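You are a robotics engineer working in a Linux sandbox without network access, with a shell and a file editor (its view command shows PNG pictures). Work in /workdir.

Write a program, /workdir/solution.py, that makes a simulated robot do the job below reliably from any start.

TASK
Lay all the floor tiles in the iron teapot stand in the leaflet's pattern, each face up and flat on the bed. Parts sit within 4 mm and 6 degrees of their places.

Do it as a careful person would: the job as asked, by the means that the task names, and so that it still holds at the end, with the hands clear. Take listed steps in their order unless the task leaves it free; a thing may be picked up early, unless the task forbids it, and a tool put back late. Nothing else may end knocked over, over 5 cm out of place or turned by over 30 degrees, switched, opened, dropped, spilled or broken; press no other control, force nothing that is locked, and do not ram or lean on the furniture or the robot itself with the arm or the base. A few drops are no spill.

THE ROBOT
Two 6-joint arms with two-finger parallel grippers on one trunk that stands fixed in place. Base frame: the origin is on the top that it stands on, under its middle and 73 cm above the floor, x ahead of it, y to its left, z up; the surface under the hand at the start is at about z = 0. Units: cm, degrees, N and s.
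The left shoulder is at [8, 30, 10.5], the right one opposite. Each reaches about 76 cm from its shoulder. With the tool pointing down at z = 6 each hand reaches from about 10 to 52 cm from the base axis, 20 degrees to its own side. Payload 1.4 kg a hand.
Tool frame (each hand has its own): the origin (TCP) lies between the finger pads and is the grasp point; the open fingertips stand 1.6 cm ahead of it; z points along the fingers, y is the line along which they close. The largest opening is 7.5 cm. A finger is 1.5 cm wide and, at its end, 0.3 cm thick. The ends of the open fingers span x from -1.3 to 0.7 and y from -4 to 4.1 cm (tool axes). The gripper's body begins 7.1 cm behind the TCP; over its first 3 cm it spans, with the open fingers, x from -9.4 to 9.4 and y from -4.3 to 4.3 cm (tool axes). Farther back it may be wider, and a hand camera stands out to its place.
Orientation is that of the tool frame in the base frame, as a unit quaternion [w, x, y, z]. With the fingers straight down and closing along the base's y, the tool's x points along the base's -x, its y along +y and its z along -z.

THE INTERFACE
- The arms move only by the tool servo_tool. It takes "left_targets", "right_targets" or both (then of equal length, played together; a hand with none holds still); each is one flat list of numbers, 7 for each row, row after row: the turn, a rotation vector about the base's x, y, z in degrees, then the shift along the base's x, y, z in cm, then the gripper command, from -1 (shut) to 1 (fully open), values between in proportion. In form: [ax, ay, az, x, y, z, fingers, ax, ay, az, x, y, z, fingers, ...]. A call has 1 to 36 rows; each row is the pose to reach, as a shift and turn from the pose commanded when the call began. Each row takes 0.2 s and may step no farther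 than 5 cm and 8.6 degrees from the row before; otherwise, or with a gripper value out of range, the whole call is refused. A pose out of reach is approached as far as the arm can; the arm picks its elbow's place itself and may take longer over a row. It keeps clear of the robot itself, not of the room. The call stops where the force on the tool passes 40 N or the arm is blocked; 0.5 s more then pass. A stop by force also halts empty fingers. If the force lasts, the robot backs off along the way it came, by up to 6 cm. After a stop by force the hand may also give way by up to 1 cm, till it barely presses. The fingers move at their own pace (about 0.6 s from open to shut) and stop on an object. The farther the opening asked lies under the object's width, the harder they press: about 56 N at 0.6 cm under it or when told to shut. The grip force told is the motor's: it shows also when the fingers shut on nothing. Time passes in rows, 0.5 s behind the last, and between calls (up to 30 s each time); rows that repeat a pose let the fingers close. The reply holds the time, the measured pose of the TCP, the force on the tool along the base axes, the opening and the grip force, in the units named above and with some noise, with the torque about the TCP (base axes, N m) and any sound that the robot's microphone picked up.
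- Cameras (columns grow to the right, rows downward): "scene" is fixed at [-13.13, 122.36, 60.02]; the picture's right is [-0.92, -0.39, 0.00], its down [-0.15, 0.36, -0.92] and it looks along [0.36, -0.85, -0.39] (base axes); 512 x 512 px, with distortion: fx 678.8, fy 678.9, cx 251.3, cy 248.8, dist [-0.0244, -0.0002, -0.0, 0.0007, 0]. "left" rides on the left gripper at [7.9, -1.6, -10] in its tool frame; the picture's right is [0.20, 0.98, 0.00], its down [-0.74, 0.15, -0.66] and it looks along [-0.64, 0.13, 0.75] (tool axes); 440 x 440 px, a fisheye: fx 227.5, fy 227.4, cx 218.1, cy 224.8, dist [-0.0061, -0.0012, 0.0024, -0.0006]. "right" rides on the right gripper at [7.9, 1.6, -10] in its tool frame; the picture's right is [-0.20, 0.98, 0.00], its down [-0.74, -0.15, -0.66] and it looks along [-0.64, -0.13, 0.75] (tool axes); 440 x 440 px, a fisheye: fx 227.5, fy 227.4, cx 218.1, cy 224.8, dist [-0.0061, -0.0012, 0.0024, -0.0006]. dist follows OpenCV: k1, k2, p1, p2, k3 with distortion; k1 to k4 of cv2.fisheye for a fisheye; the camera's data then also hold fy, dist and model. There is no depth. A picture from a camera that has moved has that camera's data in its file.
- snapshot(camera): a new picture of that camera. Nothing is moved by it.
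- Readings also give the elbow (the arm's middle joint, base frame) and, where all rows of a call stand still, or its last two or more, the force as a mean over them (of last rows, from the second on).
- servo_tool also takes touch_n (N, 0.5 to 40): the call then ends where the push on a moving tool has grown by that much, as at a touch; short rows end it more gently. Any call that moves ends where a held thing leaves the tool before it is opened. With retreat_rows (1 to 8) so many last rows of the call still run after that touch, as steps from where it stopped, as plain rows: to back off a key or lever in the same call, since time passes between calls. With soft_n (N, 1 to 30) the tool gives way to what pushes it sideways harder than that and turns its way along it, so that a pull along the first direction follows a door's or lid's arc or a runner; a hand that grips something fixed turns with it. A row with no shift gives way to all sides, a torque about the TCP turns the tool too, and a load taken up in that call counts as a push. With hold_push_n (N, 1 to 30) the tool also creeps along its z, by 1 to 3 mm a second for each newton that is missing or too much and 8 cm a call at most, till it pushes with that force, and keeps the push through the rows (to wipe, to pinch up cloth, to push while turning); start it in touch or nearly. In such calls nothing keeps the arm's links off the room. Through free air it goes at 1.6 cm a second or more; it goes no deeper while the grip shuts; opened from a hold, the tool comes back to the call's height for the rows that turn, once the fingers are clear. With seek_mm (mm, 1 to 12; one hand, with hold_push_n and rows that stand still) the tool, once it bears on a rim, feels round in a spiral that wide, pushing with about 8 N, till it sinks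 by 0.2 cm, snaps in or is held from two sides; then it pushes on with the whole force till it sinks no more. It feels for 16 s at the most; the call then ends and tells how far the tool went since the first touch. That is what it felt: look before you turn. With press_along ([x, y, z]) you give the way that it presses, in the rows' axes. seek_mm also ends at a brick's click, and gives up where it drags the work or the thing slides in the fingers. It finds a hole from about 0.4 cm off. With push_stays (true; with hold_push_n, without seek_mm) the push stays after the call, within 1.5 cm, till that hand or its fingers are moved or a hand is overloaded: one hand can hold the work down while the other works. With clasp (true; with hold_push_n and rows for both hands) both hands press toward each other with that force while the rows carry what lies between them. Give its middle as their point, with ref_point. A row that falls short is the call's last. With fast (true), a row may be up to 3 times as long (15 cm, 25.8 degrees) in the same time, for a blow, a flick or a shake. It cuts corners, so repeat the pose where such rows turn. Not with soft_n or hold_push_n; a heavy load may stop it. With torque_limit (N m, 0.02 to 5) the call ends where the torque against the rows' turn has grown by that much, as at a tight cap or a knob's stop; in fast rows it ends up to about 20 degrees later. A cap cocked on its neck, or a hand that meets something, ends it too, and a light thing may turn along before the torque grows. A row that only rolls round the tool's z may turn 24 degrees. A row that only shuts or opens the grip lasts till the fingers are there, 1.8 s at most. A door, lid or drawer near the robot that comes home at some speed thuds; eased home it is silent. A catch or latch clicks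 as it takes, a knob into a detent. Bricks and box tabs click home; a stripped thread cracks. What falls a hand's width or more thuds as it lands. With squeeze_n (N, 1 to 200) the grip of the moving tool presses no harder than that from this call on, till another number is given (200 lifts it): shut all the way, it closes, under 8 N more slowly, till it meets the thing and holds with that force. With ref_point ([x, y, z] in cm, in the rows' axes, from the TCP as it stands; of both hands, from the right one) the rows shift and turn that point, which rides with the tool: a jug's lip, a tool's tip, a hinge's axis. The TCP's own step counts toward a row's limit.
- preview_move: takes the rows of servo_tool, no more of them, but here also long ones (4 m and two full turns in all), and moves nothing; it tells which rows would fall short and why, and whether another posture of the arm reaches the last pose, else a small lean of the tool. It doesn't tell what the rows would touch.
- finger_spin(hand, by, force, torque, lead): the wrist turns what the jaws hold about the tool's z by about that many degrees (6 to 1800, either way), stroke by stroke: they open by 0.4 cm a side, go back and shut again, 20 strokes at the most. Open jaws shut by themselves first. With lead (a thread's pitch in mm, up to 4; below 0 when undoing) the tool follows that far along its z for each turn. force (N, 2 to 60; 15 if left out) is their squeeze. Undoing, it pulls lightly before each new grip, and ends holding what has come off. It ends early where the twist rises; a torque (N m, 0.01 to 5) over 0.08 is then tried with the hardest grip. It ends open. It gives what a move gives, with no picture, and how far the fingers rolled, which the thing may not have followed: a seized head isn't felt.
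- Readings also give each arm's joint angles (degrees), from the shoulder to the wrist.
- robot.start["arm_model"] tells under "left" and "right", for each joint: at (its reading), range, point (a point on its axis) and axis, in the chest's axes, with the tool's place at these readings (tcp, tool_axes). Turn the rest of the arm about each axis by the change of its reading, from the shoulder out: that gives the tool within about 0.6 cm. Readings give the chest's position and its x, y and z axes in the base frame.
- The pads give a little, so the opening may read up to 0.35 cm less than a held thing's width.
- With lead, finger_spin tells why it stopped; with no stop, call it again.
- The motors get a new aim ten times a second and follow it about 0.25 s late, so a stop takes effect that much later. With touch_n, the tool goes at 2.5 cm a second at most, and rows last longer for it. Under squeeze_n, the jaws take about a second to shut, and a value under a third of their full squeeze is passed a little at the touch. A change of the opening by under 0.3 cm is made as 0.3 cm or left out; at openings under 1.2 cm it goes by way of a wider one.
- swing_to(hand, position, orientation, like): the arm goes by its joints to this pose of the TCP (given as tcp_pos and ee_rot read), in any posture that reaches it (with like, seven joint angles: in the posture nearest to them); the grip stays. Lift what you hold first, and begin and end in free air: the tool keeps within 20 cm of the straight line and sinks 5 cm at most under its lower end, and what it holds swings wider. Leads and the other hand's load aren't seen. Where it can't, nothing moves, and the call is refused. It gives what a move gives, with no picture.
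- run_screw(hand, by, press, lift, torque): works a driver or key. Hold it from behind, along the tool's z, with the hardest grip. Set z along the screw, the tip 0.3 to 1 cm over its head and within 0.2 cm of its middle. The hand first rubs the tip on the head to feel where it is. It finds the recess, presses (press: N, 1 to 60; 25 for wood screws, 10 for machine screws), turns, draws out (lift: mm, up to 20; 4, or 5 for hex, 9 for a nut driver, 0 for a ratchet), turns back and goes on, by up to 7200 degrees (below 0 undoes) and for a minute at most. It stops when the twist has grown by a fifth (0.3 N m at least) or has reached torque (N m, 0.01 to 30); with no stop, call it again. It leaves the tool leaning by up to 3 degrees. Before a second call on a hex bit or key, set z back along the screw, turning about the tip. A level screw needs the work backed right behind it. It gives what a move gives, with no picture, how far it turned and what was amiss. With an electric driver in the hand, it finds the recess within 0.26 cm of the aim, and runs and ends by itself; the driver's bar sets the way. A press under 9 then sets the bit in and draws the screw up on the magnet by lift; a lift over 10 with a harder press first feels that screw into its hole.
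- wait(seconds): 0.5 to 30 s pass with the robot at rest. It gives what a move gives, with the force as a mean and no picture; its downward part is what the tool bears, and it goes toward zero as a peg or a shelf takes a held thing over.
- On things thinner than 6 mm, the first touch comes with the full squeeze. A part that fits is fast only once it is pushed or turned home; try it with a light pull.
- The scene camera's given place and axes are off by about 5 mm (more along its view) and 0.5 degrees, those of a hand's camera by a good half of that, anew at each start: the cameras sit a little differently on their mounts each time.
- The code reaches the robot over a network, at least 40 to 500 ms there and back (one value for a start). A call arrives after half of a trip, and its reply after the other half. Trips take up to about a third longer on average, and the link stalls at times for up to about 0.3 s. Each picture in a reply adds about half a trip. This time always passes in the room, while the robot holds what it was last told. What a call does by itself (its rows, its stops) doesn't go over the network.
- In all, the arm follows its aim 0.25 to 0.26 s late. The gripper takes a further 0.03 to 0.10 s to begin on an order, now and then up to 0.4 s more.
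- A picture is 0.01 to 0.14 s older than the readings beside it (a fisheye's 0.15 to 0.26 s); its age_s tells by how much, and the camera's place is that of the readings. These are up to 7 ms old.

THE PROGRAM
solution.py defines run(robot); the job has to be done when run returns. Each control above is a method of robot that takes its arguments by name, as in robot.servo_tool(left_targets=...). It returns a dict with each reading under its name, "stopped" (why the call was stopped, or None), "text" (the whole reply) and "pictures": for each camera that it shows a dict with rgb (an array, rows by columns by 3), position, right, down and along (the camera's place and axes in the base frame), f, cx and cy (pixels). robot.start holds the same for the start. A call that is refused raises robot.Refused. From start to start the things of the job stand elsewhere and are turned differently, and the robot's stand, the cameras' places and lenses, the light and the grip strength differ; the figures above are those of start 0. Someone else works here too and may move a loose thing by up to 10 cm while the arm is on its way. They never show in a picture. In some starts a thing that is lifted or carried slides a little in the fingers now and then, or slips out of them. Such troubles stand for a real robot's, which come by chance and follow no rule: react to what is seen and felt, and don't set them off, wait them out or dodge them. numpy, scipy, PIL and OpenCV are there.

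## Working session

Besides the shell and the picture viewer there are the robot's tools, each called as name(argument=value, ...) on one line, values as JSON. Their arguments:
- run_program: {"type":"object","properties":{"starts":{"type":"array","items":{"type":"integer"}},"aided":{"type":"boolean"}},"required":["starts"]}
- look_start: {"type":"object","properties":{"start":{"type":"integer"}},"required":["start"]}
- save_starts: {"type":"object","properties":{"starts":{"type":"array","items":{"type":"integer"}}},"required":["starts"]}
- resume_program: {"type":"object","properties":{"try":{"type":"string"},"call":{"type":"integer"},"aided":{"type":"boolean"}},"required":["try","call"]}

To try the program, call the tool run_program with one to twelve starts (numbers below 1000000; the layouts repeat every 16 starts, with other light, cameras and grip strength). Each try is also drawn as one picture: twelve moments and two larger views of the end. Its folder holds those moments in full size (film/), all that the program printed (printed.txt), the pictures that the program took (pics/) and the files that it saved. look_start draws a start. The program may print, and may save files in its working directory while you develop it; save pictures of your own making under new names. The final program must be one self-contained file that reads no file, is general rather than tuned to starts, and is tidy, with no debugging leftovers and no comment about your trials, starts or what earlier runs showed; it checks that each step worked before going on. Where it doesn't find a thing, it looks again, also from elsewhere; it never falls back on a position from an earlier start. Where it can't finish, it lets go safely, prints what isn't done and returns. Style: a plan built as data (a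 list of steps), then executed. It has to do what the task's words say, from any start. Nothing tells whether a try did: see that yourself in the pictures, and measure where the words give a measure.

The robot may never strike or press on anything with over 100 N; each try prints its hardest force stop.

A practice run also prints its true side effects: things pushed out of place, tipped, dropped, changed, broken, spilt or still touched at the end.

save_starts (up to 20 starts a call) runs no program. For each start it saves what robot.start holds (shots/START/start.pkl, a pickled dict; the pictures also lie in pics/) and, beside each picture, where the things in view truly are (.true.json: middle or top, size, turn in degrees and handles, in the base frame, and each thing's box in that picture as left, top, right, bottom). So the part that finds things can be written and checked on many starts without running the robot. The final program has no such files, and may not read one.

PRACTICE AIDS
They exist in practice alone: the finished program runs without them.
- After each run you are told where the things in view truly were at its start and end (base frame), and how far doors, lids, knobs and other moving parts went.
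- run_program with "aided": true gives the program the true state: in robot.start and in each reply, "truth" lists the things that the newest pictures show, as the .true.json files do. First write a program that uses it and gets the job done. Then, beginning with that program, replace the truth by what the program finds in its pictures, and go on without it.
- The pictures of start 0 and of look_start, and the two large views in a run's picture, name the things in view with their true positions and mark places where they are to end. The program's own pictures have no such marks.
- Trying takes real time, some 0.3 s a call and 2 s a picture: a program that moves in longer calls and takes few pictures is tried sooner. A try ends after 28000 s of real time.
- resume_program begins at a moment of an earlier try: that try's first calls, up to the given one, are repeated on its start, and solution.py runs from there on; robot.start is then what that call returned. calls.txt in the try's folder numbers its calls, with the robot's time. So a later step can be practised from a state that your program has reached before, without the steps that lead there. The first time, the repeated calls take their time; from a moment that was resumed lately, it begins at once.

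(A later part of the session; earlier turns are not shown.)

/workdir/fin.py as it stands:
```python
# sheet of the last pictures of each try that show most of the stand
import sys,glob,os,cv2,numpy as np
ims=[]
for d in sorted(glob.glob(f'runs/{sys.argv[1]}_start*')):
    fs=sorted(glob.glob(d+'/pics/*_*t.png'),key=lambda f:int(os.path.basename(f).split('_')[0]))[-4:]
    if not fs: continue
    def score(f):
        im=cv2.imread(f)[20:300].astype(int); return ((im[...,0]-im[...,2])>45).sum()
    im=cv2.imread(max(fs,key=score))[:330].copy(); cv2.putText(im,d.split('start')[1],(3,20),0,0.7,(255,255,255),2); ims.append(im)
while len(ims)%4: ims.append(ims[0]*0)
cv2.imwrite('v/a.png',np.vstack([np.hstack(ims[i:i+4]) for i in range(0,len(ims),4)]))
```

run_program(starts=[304,305,306,307,309,311,312,313,316,317,318,319])

```text
start 304: the program ran to its end; ended at 2077 s after 902 calls; force stops 0; side effects: none; picture: runs/042_start304/film.png
truly, at the start (base frame, cm): iron teapot stand middle [32.5, 5.0, 1.1], turned -90.0 degrees; long border tile middle [47.0, 3.3, 0.6], turned -95.0 degrees; long border tile middle [22.8, 4.3, 0.6], turned 91.0 degrees; short border tile middle [42.1, 31.9, 0.6], turned 90.0 degrees; short border tile middle [15.3, -22.4, 0.6], turned -167.0 degrees; small triangle tile middle [34.4, 34.1, 0.6], turned -115.0 degrees; small triangle tile middle [37.7, 45.8, 0.6], turned -105.0 degrees; small triangle tile middle [46.8, -23.1, 0.6], turned -51.0 degrees; small triangle tile middle [30.0, -33.7, 0.6], turned 24.0 degrees; large triangle tile middle [48.4, 37.7, 0.6], turned 133.0 degrees; large triangle tile middle [20.6, 42.1, 0.6], turned 152.0 degrees; large triangle tile middle [45.4, -14.9, 0.6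], turned 143.0 degrees; large triangle tile middle [33.2, -23.1, 0.6], turned 99.0 degrees; flower tile middle [13.1, 8.7, 0.6], turned -108.0 degrees; flower tile middle [14.0, -6.2, 0.6], turned -127.0 degrees; flower tile middle [46.4, 49.3, 0.6], turned -11.0 degrees
truly, at the end (base frame, cm): iron teapot stand middle [32.5, 5.0, 1.1], turned -90.0 degrees; long border tile middle [37.2, 4.9, 2.0], turned 90.0 degrees; long border tile middle [27.7, 5.0, 2.0], turned 90.0 degrees; short border tile middle [32.5, 16.9, 2.0], turned 0.0 degrees; short border tile middle [32.5, -7.0, 2.0], turned -180.0 degrees; small triangle tile middle [29.8, 14.9, 2.0], turned 45.0 degrees; small triangle tile middle [35.2, 14.9, 2.0], turned -44.0 degrees; small triangle tile middle [35.2, -4.9, 2.0], turned -136.0 degrees; small triangle tile middle [29.7, -5.0, 2.0], turned 135.0 degrees; large triangle tile middle [34.4, 1.4, 2.0], turned 90.0 degrees; large triangle tile middle [34.5, 8.7, 2.0], turned 89.0 degrees; large triangle tile middle [30.5, 1.3, 2.0], turned -90.0 degrees; large triangle tile middle [30.5, 8.7, 2.0], turned -90.0 degrees; flower tile middle [32.5, 12.3, 2.0], turned -135.0 degrees; flower tile middle [32.5, -2.2, 2.0], turned -45.0 degrees; flower tile middle [32.5, 5.1, 2.0], turned 135.0 degrees
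lay the short border at (-11.9, 0): the right arm stopped: stopped in row 5 (right hand): the held thing left the tool; the commanded pose is now the measured one
lay the short border at (-11.9, 0): the right arm stopped: stopped in row 5 (right hand): the held thing left the tool; the commanded pose is now the measured one

start 305: the program ran to its end; ended at 2562 s after 1069 calls; force stops 0; side effects: none; picture: runs/042_start305/film.png
truly, at the start (base frame, cm): iron teapot stand middle [40.9, 14.4, 1.1], turned -136.0 degrees; long border tile middle [48.9, 8.6, 0.6], turned -137.0 degrees; long border tile middle [27.3, 36.8, 0.6], turned -121.0 degrees; short border tile middle [65.1, 36.1, 0.6], turned -56.0 degrees; short border tile middle [21.9, -3.5, 0.6], turned -79.0 degrees; small triangle tile middle [72.3, 30.3, 0.6], turned -126.0 degrees; small triangle tile middle [33.2, 25.6, 0.6], turned -105.0 degrees; small triangle tile middle [17.5, -13.8, 0.6], turned 56.0 degrees; small triangle tile middle [26.8, 17.6, 0.6], turned 92.0 degrees; large triangle tile middle [78.7, 28.0, 0.6], turned 67.0 degrees; large triangle tile middle [50.2, 46.0, 0.6], turned 17.0 degrees; large triangle tile middle [11.7, -10.1, 0.6], turned -126.0 degrees; flower tile middle [38.6, 54.4, 0.6], turned -155.0 degrees; flower tile middle [22.7, -18.4, 0.6], turned 152.0 degrees; flower tile middle [59.5, 58.0, 0.6], turned -26.0 degrees; tile leaflet middle [54.7, -5.9, 13.3], turned -132.0 degrees
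truly, at the end (base frame, cm): iron teapot stand middle [40.9, 14.4, 1.1], turned -136.0 degrees; long border tile middle [44.3, 11.0, 2.0], turned 44.0 degrees; long border tile middle [37.5, 17.8, 2.0], turned -135.0 degrees; short border tile middle [49.4, 22.9, 2.0], turned -46.0 degrees; short border tile middle [32.3, 6.0, 2.0], turned -45.0 degrees; small triangle tile middle [31.8, 9.4, 2.0], turned 89.0 degrees; small triangle tile middle [46.1, 23.3, 2.0], turned -1.0 degrees; small triangle tile middle [35.7, 5.4, 2.0], turned 179.0 degrees; small triangle tile middle [50.0, 19.5, 2.0], turned -91.0 degrees; large triangle tile middle [42.2, 18.4, 2.0], turned -136.0 degrees; large triangle tile middle [36.9, 13.3, 2.0], turned -135.0 degrees; large triangle tile middle [44.9, 15.5, 2.0], turned 45.0 degrees; large triangle tile middle [39.7, 10.6, 2.0], turned 45.0 degrees; flower tile middle [46.0, 19.6, 2.0], turned 89.0 degrees; flower tile middle [35.8, 9.3, 2.0], turned 180.0 degrees; flower tile middle [40.8, 14.4, 2.0], turned 178.0 degrees

start 306: the program ran to its end; ended at 4516 s after 1990 calls; force stops 0; side effects: none; picture: runs/042_start306/film.png
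truly, at the start (base frame, cm): iron teapot stand middle [42.0, 17.2, 1.1], turned -134.0 degrees; long border tile middle [55.2, 15.5, 0.6], turned -135.0 degrees; long border tile middle [32.0, 22.4, 0.6], turned 44.0 degrees; short border tile middle [44.2, 40.3, 0.6], turned -42.0 degrees; short border tile middle [28.7, -21.6, 0.6], turned -156.0 degrees; small triangle tile middle [59.3, 37.5, 0.6], turned 122.0 degrees; small triangle tile middle [79.0, 23.8, 0.6], turned 122.0 degrees; small triangle tile middle [18.0, -21.3, 0.6], turned 29.0 degrees; small triangle tile middle [17.2, 1.6, 0.6], turned -150.0 degrees; large triangle tile middle [49.4, 60.0, 0.6], turned 17.0 degrees; large triangle tile middle [34.0, 47.0, 0.6], turned 15.0 degrees; large triangle tile middle [18.3, 25.6, 0.6], turned 147.0 degrees; large triangle tile middle [0.1, 15.1, 0.6], turned 72.0 degrees; flower tile middle [77.4, 42.2, 0.6], turned 115.0 degrees; flower tile middle [22.6, -5.1, 0.6], turned -62.0 degrees; flower tile middle [70.2, 35.7, 0.6], turned 119.0 degrees
truly, at the end (base frame, cm): iron teapot stand middle [42.0, 17.2, 1.1], turned -134.0 degrees; long border tile middle [62.4, 16.2, 0.6], turned -135.0 degrees; long border tile middle [32.0, 22.4, 0.6], turned 44.0 degrees; short border tile middle [44.2, 40.3, 0.6], turned -42.0 degrees; short border tile middle [28.7, -21.6, 0.6], turned -156.0 degrees; small triangle tile middle [40.5, 35.4, 0.6], turned 93.0 degrees; small triangle tile middle [59.1, 27.9, 1.2], turned 83.0 degrees; small triangle tile middle [18.0, -21.3, 0.6], turned 29.0 degrees; small triangle tile middle [17.2, 1.6, 0.6], turned -150.0 degrees; large triangle tile middle [35.3, 40.1, 0.6], turned 17.0 degrees; large triangle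 tile middle [34.0, 47.0, 0.6], turned 15.0 degrees; large triangle tile middle [18.3, 25.6, 0.6], turned 147.0 degrees; large triangle tile middle [0.1, 15.1, 0.6], turned 72.0 degrees; flower tile middle [27.9, 40.4, 0.6], turned 51.0 degrees; flower tile middle [22.6, -5.1, 0.6], turned -62.0 degrees; flower tile middle [33.2, 32.7, 0.6], turned 175.0 degrees
fetch the far tiles: the left hand can't come down to a small triangle
fetch the far tiles: a small triangle isn't to be seen where it lay
fetch the far tiles: the fingers missed a small triangle on its edge
fetch the far tiles: the fingers missed a small triangle on its edge
fetch the far tiles: the fingers missed a small triangle on its edge
fetch the far tiles: a fallen tile can't be picked up
fetch the far tiles: a fallen tile can't be picked up
fetch the far tiles: a fallen tile can't be picked up
fetch the far tiles: a fallen tile can't be picked up
fetch the far tiles: a fallen tile can't be picked up
fetch the far tiles: a fallen tile can't be picked up
fetch the far tiles: a fallen tile can't be picked up
fetch the far tiles: a fallen tile can't be picked up
fetch the far tiles: a fallen tile can't be picked up
fetch the far tiles: a fallen tile can't be picked up
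fetch the far tiles: a fallen tile can't be picked up
fetch the far tiles: a fallen tile can't be picked up
fetch the far tiles: a fallen tile can't be picked up
fetch the far tiles: a fallen tile can't be picked up
fetch the far tiles: a fallen tile can't be picked up
Not done: fetch the far tiles; lay the long border at (0, 4.7); lay the long border at (0, -4.7); lay the short border at (11.9, 0); lay the short border at (-11.9, 0); lay the small triangle at (9.885, 2.685); lay the small triangle at (9.885, -2.685); lay the small triangle at (-9.885, 2.685); lay the small triangle at (-9.885, -2.685); lay the red flower at (7.2, 0); lay the red flower at (-7.2, 0); lay the large triangle at (3.6, 1.82); lay the large triangle at (3.6, -1.82); lay the large triangle at (-3.6, 1.82); lay the large triangle at (-3.6, -1.82); lay the blue flower at (0, 0); check the whole pattern

start 307: the program ran to its end; ended at 2758 s after 1089 calls; force stops 0; side effects: none; picture: runs/042_start307/film.png
truly, at the start (base frame, cm): iron teapot stand middle [40.0, -14.8, 1.1], turned -39.0 degrees; long border tile middle [53.2, -10.4, 0.6], turned -45.0 degrees; long border tile middle [34.6, -39.3, 0.6], turned -163.0 degrees; short border tile middle [16.0, -18.0, 0.6], turned 153.0 degrees; short border tile middle [59.7, -42.5, 0.6], turned -153.0 degrees; small triangle tile middle [8.0, 5.4, 0.6], turned 70.0 degrees; small triangle tile middle [15.2, 2.6, 0.6], turned -27.0 degrees; small triangle tile middle [67.3, -35.1, 0.6], turned 128.0 degrees; small triangle tile middle [68.8, -46.5, 0.6], turned -110.0 degrees; large triangle tile middle [29.5, 6.5, 0.6], turned -132.0 degrees; large triangle tile middle [30.5, -26.0, 0.6], turned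 -88.0 degrees; large triangle tile middle [75.8, -22.0, 0.6], turned -39.0 degrees; large triangle tile middle [64.0, -28.0, 0.6], turned 12.0 degrees; flower tile middle [36.6, 17.2, 0.6], turned -44.0 degrees; flower tile middle [42.9, -49.6, 0.6], turned -128.0 degrees; flower tile middle [15.5, 15.7, 0.6], turned 22.0 degrees
truly, at the end (base frame, cm): iron teapot stand middle [40.0, -14.8, 1.1], turned -39.0 degrees; long border tile middle [43.0, -11.1, 2.0], turned 141.0 degrees; long border tile middle [37.0, -18.6, 2.0], turned 141.0 degrees; short border tile middle [49.3, -22.5, 2.0], turned -129.0 degrees; short border tile middle [30.7, -7.3, 2.0], turned -129.0 degrees; small triangle tile middle [45.9, -23.3, 2.0], turned -173.0 degrees; small triangle tile middle [30.5, -10.7, 2.0], turned 95.0 degrees; small triangle tile middle [49.6, -19.0, 2.0], turned -84.0 degrees; small triangle tile middle [34.0, -6.3, 2.0], turned 6.0 degrees; large triangle tile middle [44.0, -15.8, 2.0], turned 141.0 degrees; large triangle tile middle [35.8, -14.0, 2.0], turned -39.0 degrees; large triangle tile middle [38.4, -11.0, 2.0], turned 141.0 degrees; large triangle tile middle [41.6, -18.7, 2.0], turned -39.0 degrees; flower tile middle [45.6, -19.5, 2.0], turned 96.0 degrees; flower tile middle [34.4, -10.3, 2.0], turned -174.0 degrees; flower tile middle [39.9, -14.8, 2.0], turned 6.0 degrees
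fetch the far tiles: a large triangle isn't to be seen where it lay

start 309: the program ran to its end; ended at 1933 s after 894 calls; force stops 0; side effects: none; picture: runs/042_start309/film.png
truly, at the start (base frame, cm): iron teapot stand middle [28.9, -34.5, 1.1], turned -88.0 degrees; long border tile middle [42.6, -39.0, 0.6], turned -70.0 degrees; long border tile middle [18.2, -25.3, 0.6], turned -92.0 degrees; short border tile middle [10.9, -4.2, 0.6], turned 69.0 degrees; short border tile middle [45.5, -72.2, 0.6], turned 91.0 degrees; small triangle tile middle [9.2, -15.5, 0.6], turned -132.0 degrees; small triangle tile middle [23.0, -1.6, 0.6], turned 97.0 degrees; small triangle tile middle [23.1, -57.6, 0.6], turned 104.0 degrees; small triangle tile middle [55.5, -65.3, 0.6], turned 104.0 degrees; large triangle tile middle [35.9, -10.9, 0.6], turned 129.0 degrees; large triangle tile middle [43.8, 0.1, 0.6], turned 7.0 degrees; large triangle tile middle [44.7, -54.3, 0.6], turned 14.0 degrees; large triangle tile middle [22.1, -69.8, 0.6], turned -107.0 degrees; flower tile middle [50.1, -6.8, 0.6], turned 92.0 degrees; flower tile middle [10.2, -45.8, 0.6], turned -79.0 degrees; flower tile middle [30.5, 3.4, 0.6], turned -60.0 degrees
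truly, at the end (base frame, cm): iron teapot stand middle [28.9, -34.5, 1.1], turned -88.0 degrees; long border tile middle [24.1, -34.7, 2.0], turned 92.0 degrees; long border tile middle [33.7, -34.3, 2.0], turned -88.0 degrees; short border tile middle [28.4, -22.5, 2.0], turned 2.0 degrees; short border tile middle [29.4, -46.4, 2.0], turned -178.0 degrees; small triangle tile middle [26.5, -44.5, 2.0], turned 139.0 degrees; small triangle tile middle [25.7, -24.5, 2.0], turned 47.0 degrees; small triangle tile middle [32.1, -44.4, 2.0], turned -133.0 degrees; small triangle tile middle [31.3, -24.3, 2.0], turned -43.0 degrees; large triangle tile middle [26.8, -30.8, 2.0], turned -88.0 degrees; large triangle tile middle [30.9, -38.0, 2.0], turned 92.0 degrees; large triangle tile middle [27.1, -38.1, 2.0], turned -88.0 degrees; large triangle tile middle [30.7, -30.8, 2.0], turned 93.0 degrees; flower tile middle [29.1, -41.7, 2.0], turned 48.0 degrees; flower tile middle [28.5, -27.2, 2.0], turned -133.0 degrees; flower tile middle [28.9, -34.4, 2.0], turned -132.0 degrees
lay the large triangle at (3.6, -1.82): the fingers missed a large triangle
lay the large triangle at (3.6, -1.82): a large triangle isn't to be seen where it lay

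start 311: the program ran to its end; ended at 1949 s after 922 calls; force stops 0; side effects: none; picture: runs/042_start311/film.png
truly, at the start (base frame, cm): iron teapot stand middle [39.9, -22.7, 1.1], turned -45.0 degrees; long border tile middle [45.3, -13.7, 0.6], turned -41.0 degrees; long border tile middle [37.1, -35.7, 0.6], turned -53.0 degrees; short border tile middle [10.4, -9.8, 0.6], turned 53.0 degrees; short border tile middle [60.4, -43.1, 0.6], turned -80.0 degrees; small triangle tile middle [30.1, -0.4, 0.6], turned 14.0 degrees; small triangle tile middle [19.0, -14.3, 0.6], turned 106.0 degrees; small triangle tile middle [55.0, -56.2, 0.6], turned 56.0 degrees; small triangle tile middle [35.3, -50.9, 0.6], turned 94.0 degrees; large triangle tile middle [32.2, 12.5, 0.6], turned 150.0 degrees; large triangle tile middle [23.1, -35.3, 0.6], turned -76.0 degrees; large triangle tile middle [48.2, -49.4, 0.6], turned 0.0 degrees; large triangle tile middle [45.8, -63.1, 0.6], turned 39.0 degrees; flower tile middle [23.9, -8.7, 0.6], turned -152.0 degrees; flower tile middle [69.8, -35.5, 0.6], turned -157.0 degrees; flower tile middle [12.0, 3.0, 0.6], turned 154.0 degrees
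truly, at the end (base frame, cm): iron teapot stand middle [39.9, -22.7, 1.1], turned -45.0 degrees; long border tile middle [43.3, -19.3, 2.0], turned -45.0 degrees; long border tile middle [36.6, -26.1, 2.0], turned -45.0 degrees; short border tile middle [31.4, -14.2, 2.0], turned 45.0 degrees; short border tile middle [48.4, -31.2, 2.0], turned 45.0 degrees; small triangle tile middle [34.8, -13.5, 2.0], turned 0.0 degrees; small triangle tile middle [30.9, -17.6, 2.0], turned 90.0 degrees; small triangle tile middle [49.0, -27.8, 2.0], turned -90.0 degrees; small triangle tile middle [44.9, -31.6, 2.0], turned 179.0 degrees; large triangle tile middle [43.8, -23.9, 2.0], turned 135.0 degrees; large triangle tile middle [36.0, -21.5, 2.0], turned -45.0 degrees; large triangle tile middle [41.1, -26.7, 2.0], turned -45.0 degrees; large triangle tile middle [38.7, -18.7, 2.0], turned 136.0 degrees; flower tile middle [34.8, -17.6, 2.0], turned -180.0 degrees; flower tile middle [45.0, -27.8, 2.0], turned 90.0 degrees; flower tile middle [39.8, -22.6, 2.0], turned 1.0 degrees

start 312: the program ran to its end; ended at 1830 s after 830 calls; force stops 0; side effects: none; picture: runs/042_start312/film.png
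truly, at the start (base frame, cm): iron teapot stand middle [32.5, -35.0, 1.1], turned -90.0 degrees; long border tile middle [44.2, -38.4, 0.6], turned -86.0 degrees; long border tile middle [6.6, -44.7, 0.6], turned 4.0 degrees; short border tile middle [34.3, -12.8, 0.6], turned -34.0 degrees; short border tile middle [36.6, -73.7, 0.6], turned 149.0 degrees; small triangle tile middle [20.7, -15.2, 0.6], turned -113.0 degrees; small triangle tile middle [35.8, 0.6, 0.6], turned 51.0 degrees; small triangle tile middle [43.4, -56.3, 0.6], turned -153.0 degrees; small triangle tile middle [19.9, -51.4, 0.6], turned -172.0 degrees; large triangle tile middle [51.5, -2.3, 0.6], turned -98.0 degrees; large triangle tile middle [26.7, -2.1, 0.6], turned 156.0 degrees; large triangle tile middle [23.3, -63.0, 0.6], turned 49.0 degrees; large triangle tile middle [8.8, -68.9, 0.6], turned -138.0 degrees; flower tile middle [18.8, -28.0, 0.6], turned -64.0 degrees; flower tile middle [18.3, -37.3, 0.6], turned -146.0 degrees; flower tile middle [22.8, 9.8, 0.6], turned -90.0 degrees
truly, at the end (base frame, cm): iron teapot stand middle [32.5, -35.0, 1.1], turned -90.0 degrees; long border tile middle [27.7, -35.0, 2.0], turned -90.0 degrees; long border tile middle [37.3, -35.0, 2.0], turned 90.0 degrees; short border tile middle [32.5, -47.0, 2.0], turned 0.0 degrees; short border tile middle [32.4, -23.0, 2.0], turned 180.0 degrees; small triangle tile middle [29.7, -44.9, 2.0], turned 135.0 degrees; small triangle tile middle [35.3, -45.0, 2.0], turned -135.0 degrees; small triangle tile middle [35.2, -25.0, 2.0], turned -44.0 degrees; small triangle tile middle [29.7, -25.1, 2.0], turned 46.0 degrees; large triangle tile middle [30.6, -31.4, 2.0], turned -90.0 degrees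; large triangle tile middle [34.5, -31.3, 2.0], turned 90.0 degrees; large triangle tile middle [30.6, -38.6, 2.0], turned -90.0 degrees; large triangle tile middle [34.2, -38.8, 2.0], turned 91.0 degrees; flower tile middle [32.3, -42.2, 2.0], turned -135.0 degrees; flower tile middle [32.5, -27.7, 2.0], turned 135.0 degrees; flower tile middle [32.5, -35.0, 2.0], turned -136.0 degrees
fetch the far tiles: the fingers missed a large triangle

start 313: the program ran to its end; ended at 2113 s after 933 calls; force stops 0; side effects: none; picture: runs/042_start313/film.png
truly, at the start (base frame, cm): iron teapot stand middle [35.6, -23.7, 1.1], turned -80.0 degrees; long border tile middle [48.2, -38.0, 0.6], turned 90.0 degrees; long border tile middle [20.5, -25.4, 0.6], turned -86.0 degrees; short border tile middle [45.7, 15.7, 0.6], turned 161.0 degrees; short border tile middle [35.6, -51.8, 0.6], turned -89.0 degrees; small triangle tile middle [49.6, 4.4, 0.6], turned 91.0 degrees; small triangle tile middle [24.4, 0.7, 0.6], turned -13.0 degrees; small triangle tile middle [24.9, -67.0, 0.6], turned 142.0 degrees; large triangle tile middle [14.4, -4.2, 0.6], turned -127.0 degrees; large triangle tile middle [11.3, -14.7, 0.6], turned -150.0 degrees; large triangle tile middle [22.9, -52.6, 0.6], turned -166.0 degrees; large triangle tile middle [41.8, -57.3, 0.6], turned -90.0 degrees; flower tile middle [27.9, 14.4, 0.6], turned 20.0 degrees; flower tile middle [12.2, -41.7, 0.6], turned -157.0 degrees; flower tile middle [0.6, -17.1, 0.6], turned -33.0 degrees; tile leaflet middle [61.9, -20.9, 13.3], turned -92.0 degrees
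truly, at the end (base frame, cm): iron teapot stand middle [35.6, -23.7, 1.1], turned -80.0 degrees; long border tile middle [30.9, -24.4, 2.0], turned 100.0 degrees; long border tile middle [40.3, -22.9, 2.0], turned -80.0 degrees; short border tile middle [37.5, -35.5, 2.0], turned 10.0 degrees; short border tile middle [33.6, -11.8, 2.0], turned 10.0 degrees; small triangle tile middle [34.5, -34.0, 2.0], turned 144.0 degrees; small triangle tile middle [31.3, -14.3, 2.0], turned 56.0 degrees; small triangle tile middle [36.7, -13.3, 2.0], turned -35.0 degrees; small triangle tile middle [40.0, -33.1, 2.0], turned -125.0 degrees; large triangle tile middle [36.9, -19.8, 2.0], turned 99.0 degrees; large triangle tile middle [33.0, -20.4, 2.0], turned -80.0 degrees; large triangle tile middle [34.3, -27.7, 2.0], turned -80.0 degrees; large triangle tile middle [38.1, -27.0, 2.0], turned 99.0 degrees; flower tile middle [34.3, -16.5, 2.0], turned -35.0 degrees; flower tile middle [36.7, -30.9, 2.0], turned 144.0 degrees; flower tile middle [35.7, -23.7, 2.0], turned -126.0 degrees
lay the small triangle at (-9.885, -2.685): the left hand can't come down to a small triangle

start 316: the program ran to its end; ended at 2154 s after 980 calls; force stops 0; side effects: none; picture: runs/042_start316/film.png
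truly, at the start (base frame, cm): iron teapot stand middle [33.4, -6.0, 1.1], turned -91.0 degrees; long border tile middle [44.3, -4.6, 0.6], turned -92.0 degrees; long border tile middle [21.5, -12.9, 0.6], turned -87.0 degrees; short border tile middle [31.9, 18.8, 0.6], turned -1.0 degrees; short border tile middle [40.5, -31.2, 0.6], turned -114.0 degrees; small triangle tile middle [14.9, 3.3, 0.6], turned 104.0 degrees; small triangle tile middle [23.0, 37.5, 0.6], turned 3.0 degrees; small triangle tile middle [16.0, -16.8, 0.6], turned -100.0 degrees; small triangle tile middle [8.4, -0.6, 0.6], turned 46.0 degrees; large triangle tile middle [51.5, 26.5, 0.6], turned 137.0 degrees; large triangle tile middle [0.0, 20.6, 0.6], turned 116.0 degrees; large triangle tile middle [36.1, -47.3, 0.6], turned -168.0 degrees; large triangle tile middle [32.2, -36.0, 0.6], turned 92.0 degrees; flower tile middle [51.7, 13.5, 0.6], turned 146.0 degrees; flower tile middle [20.9, -30.8, 0.6], turned 111.0 degrees; flower tile middle [36.3, 35.1, 0.6], turned 49.0 degrees
truly, at the end (base frame, cm): iron teapot stand middle [33.4, -6.0, 1.1], turned -91.0 degrees; long border tile middle [38.2, -6.0, 2.0], turned -91.0 degrees; long border tile middle [28.7, -6.0, 2.0], turned -91.0 degrees; short border tile middle [33.5, 6.0, 2.0], turned -1.0 degrees; short border tile middle [33.3, -18.0, 2.0], turned 180.0 degrees; small triangle tile middle [35.9, -16.0, 2.0], turned -136.0 degrees; small triangle tile middle [30.8, 3.9, 2.0], turned 44.0 degrees; small triangle tile middle [36.4, 4.0, 2.0], turned -46.0 degrees; small triangle tile middle [30.6, -16.0, 2.0], turned 134.0 degrees; large triangle tile middle [35.3, -2.3, 2.0], turned 90.0 degrees; large triangle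 tile middle [35.4, -9.8, 2.0], turned 89.0 degrees; large triangle tile middle [31.5, -9.7, 2.0], turned -91.0 degrees; large triangle tile middle [31.5, -2.3, 2.0], turned -91.0 degrees; flower tile middle [33.3, -13.3, 2.0], turned -136.0 degrees; flower tile middle [33.4, 1.3, 2.0], turned -46.0 degrees; flower tile middle [33.4, -6.1, 2.0], turned -136.0 degrees
lay the long border at (0, -4.7): the right hand doesn't get to its place

start 317: the program ran to its end; ended at 2112 s after 910 calls; force stops 0; side effects: none; picture: runs/042_start317/film.png
truly, at the start (base frame, cm): iron teapot stand middle [40.3, -15.6, 1.1], turned -47.0 degrees; long border tile middle [55.5, -8.9, 0.6], turned -45.0 degrees; long border tile middle [31.0, -35.6, 0.6], turned 128.0 degrees; short border tile middle [24.4, 5.3, 0.6], turned 89.0 degrees; short border tile middle [35.9, -26.4, 0.6], turned -48.0 degrees; small triangle tile middle [20.8, 17.4, 0.6], turned 71.0 degrees; small triangle tile middle [37.4, 7.3, 0.6], turned 97.0 degrees; small triangle tile middle [60.1, -32.6, 0.6], turned -159.0 degrees; small triangle tile middle [63.4, -22.8, 0.6], turned 63.0 degrees; large triangle tile middle [6.6, -15.7, 0.6], turned -103.0 degrees; large triangle tile middle [10.8, 3.2, 0.6], turned 137.0 degrees; large triangle tile middle [41.0, -49.6, 0.6], turned 60.0 degrees; large triangle tile middle [57.3, -46.3, 0.6], turned -42.0 degrees; flower tile middle [20.5, -4.5, 0.6], turned -43.0 degrees; flower tile middle [66.6, -38.7, 0.6], turned -43.0 degrees; flower tile middle [24.0, -18.0, 0.6], turned 21.0 degrees
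truly, at the end (base frame, cm): iron teapot stand middle [40.3, -15.6, 1.1], turned -47.0 degrees; long border tile middle [43.9, -12.3, 2.0], turned 133.0 degrees; long border tile middle [36.8, -18.8, 2.0], turned 133.0 degrees; short border tile middle [48.5, -24.4, 2.0], turned 43.0 degrees; short border tile middle [32.0, -6.9, 2.0], turned 43.0 degrees; small triangle tile middle [49.2, -20.9, 2.0], turned -92.0 degrees; small triangle tile middle [35.5, -6.3, 2.0], turned -2.0 degrees; small triangle tile middle [45.2, -24.6, 2.0], turned 177.0 degrees; small triangle tile middle [31.6, -10.1, 2.0], turned 88.0 degrees; large triangle tile middle [36.3, -14.2, 2.0], turned -47.0 degrees; large triangle tile middle [39.1, -11.8, 2.0], turned 133.0 degrees; large triangle tile middle [44.0, -16.9, 2.0], turned 133.0 degrees; large triangle tile middle [41.4, -19.6, 2.0], turned -46.0 degrees; flower tile middle [35.4, -10.3, 2.0], turned -92.0 degrees; flower tile middle [45.2, -20.8, 2.0], turned 88.0 degrees; flower tile middle [40.2, -15.6, 2.0], turned -2.0 degrees
lay the short border at (-11.9, 0): the right arm stopped: stopped in row 7 (right hand): the held thing left the tool; the commanded pose is now the measured one

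start 318: the program ran to its end; ended at 2628 s after 1077 calls; force stops 0; side effects: none; picture: runs/042_start318/film.png
truly, at the start (base frame, cm): iron teapot stand middle [39.5, 16.5, 1.1], turned -135.0 degrees; long border tile middle [43.3, 3.7, 0.6], turned -137.0 degrees; long border tile middle [35.3, 33.1, 0.6], turned -154.0 degrees; short border tile middle [75.0, 21.3, 0.6], turned -56.0 degrees; short border tile middle [23.8, -2.7, 0.6], turned -143.0 degrees; small triangle tile middle [46.7, 43.8, 0.6], turned 38.0 degrees; small triangle tile middle [62.5, 40.2, 0.6], turned 55.0 degrees; small triangle tile middle [26.4, -22.3, 0.6], turned 52.0 degrees; small triangle tile middle [35.6, -12.2, 0.6], turned -44.0 degrees; large triangle tile middle [53.0, 49.9, 0.6], turned 134.0 degrees; large triangle tile middle [51.9, 34.0, 0.6], turned -19.0 degrees; large triangle tile middle [29.4, -7.7, 0.6], turned -126.0 degrees; large triangle tile middle [15.6, 5.5, 0.6], turned 155.0 degrees; flower tile middle [72.7, 40.4, 0.6], turned -175.0 degrees; flower tile middle [17.4, 20.8, 0.6], turned 131.0 degrees; flower tile middle [38.0, 55.4, 0.6], turned 120.0 degrees
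truly, at the end (base frame, cm): iron teapot stand middle [39.5, 16.5, 1.1], turned -135.0 degrees; long border tile middle [42.9, 13.1, 2.0], turned -135.0 degrees; long border tile middle [36.1, 19.9, 2.0], turned -135.0 degrees; short border tile middle [48.1, 25.0, 2.0], turned 135.0 degrees; short border tile middle [31.0, 8.1, 2.0], turned 135.0 degrees; small triangle tile middle [44.5, 25.4, 2.0], turned 1.0 degrees; small triangle tile middle [48.5, 21.6, 2.0], turned -90.0 degrees; small triangle tile middle [30.5, 11.5, 2.0], turned 89.0 degrees; small triangle tile middle [34.5, 7.7, 2.0], turned 179.0 degrees; large triangle tile middle [35.6, 15.4, 2.0], turned -135.0 degrees; large triangle tile middle [38.2, 12.6, 2.0], turned 45.0 degrees; large triangle tile middle [43.5, 17.8, 2.0], turned 44.0 degrees; large triangle tile middle [40.7, 20.4, 2.0], turned -136.0 degrees; flower tile middle [44.6, 21.6, 2.0], turned -91.0 degrees; flower tile middle [34.3, 11.4, 2.0], turned 0.0 degrees; flower tile middle [39.5, 16.6, 2.0], turned -1.0 degrees
fetch the far tiles: the fingers missed a small triangle

start 319: the program ran to its end; ended at 2936 s after 1111 calls; force stops 0; side effects: none; picture: runs/042_start319/film.png
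truly, at the start (base frame, cm): iron teapot stand middle [32.5, 5.0, 1.1], turned -90.0 degrees; long border tile middle [44.8, 10.3, 0.6], turned -82.0 degrees; long border tile middle [11.0, 0.7, 0.6], turned -112.0 degrees; short border tile middle [37.0, 32.3, 0.6], turned 105.0 degrees; short border tile middle [28.0, -15.2, 0.6], turned -11.0 degrees; small triangle tile middle [25.2, 26.2, 0.6], turned -126.0 degrees; small triangle tile middle [20.8, -4.4, 0.6], turned -132.0 degrees; large triangle tile middle [55.0, 25.4, 0.6], turned -147.0 degrees; large triangle tile middle [13.0, 45.9, 0.6], turned -92.0 degrees; large triangle tile middle [40.7, -25.5, 0.6], turned -37.0 degrees; large triangle tile middle [13.7, -18.3, 0.6], turned 34.0 degrees; flower tile middle [43.8, 47.7, 0.6], turned -8.0 degrees; flower tile middle [25.3, -22.9, 0.6], turned -138.0 degrees; flower tile middle [55.1, 35.6, 0.6], turned 125.0 degrees; tile leaflet middle [63.8, -3.5, 13.3], turned -89.0 degrees
truly, at the end (base frame, cm): iron teapot stand middle [32.5, 5.0, 1.1], turned -90.0 degrees; long border tile middle [37.3, 5.0, 2.0], turned -90.0 degrees; long border tile middle [27.7, 5.0, 2.0], turned -90.0 degrees; short border tile middle [32.5, 17.0, 2.0], turned 0.0 degrees; short border tile middle [32.4, -7.0, 2.0], turned 0.0 degrees; small triangle tile middle [29.7, 14.9, 2.0], turned 45.0 degrees; small triangle tile middle [35.3, -5.1, 2.0], turned -136.0 degrees; small triangle tile middle [29.7, -5.0, 2.0], turned 135.0 degrees; small triangle tile middle [35.2, 14.9, 2.0], turned -45.0 degrees; large triangle tile middle [30.5, 8.7, 2.0], turned -90.0 degrees; large triangle tile middle [34.3, 8.6, 2.0], turned 90.0 degrees; large triangle tile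 middle [34.4, 1.2, 2.0], turned 90.0 degrees; large triangle tile middle [30.7, 1.4, 2.0], turned -89.0 degrees; flower tile middle [32.4, 12.3, 2.0], turned 135.0 degrees; flower tile middle [32.5, -2.3, 2.0], turned -45.0 degrees; flower tile middle [32.5, 5.0, 2.0], turned -135.0 degrees
lay the long border at (0, -4.7): it doesn't go in
lay the large triangle at (3.6, 1.82): it doesn't go in
lay the large triangle at (-3.6, 1.82): a large triangle doesn't lie as it was last seen
```

```bash
cd /workdir && python3 fin.py 042 && ls runs | tail -15 && diff -r src src_042 && cat src/*.py | diff - solution.py | head
```

```text
041_start249
041_start250
041_start252
042_start304
042_start305
042_start306
042_start307
042_start309
042_start311
042_start312
042_start313
042_start316
042_start317
042_start318
042_start319
```

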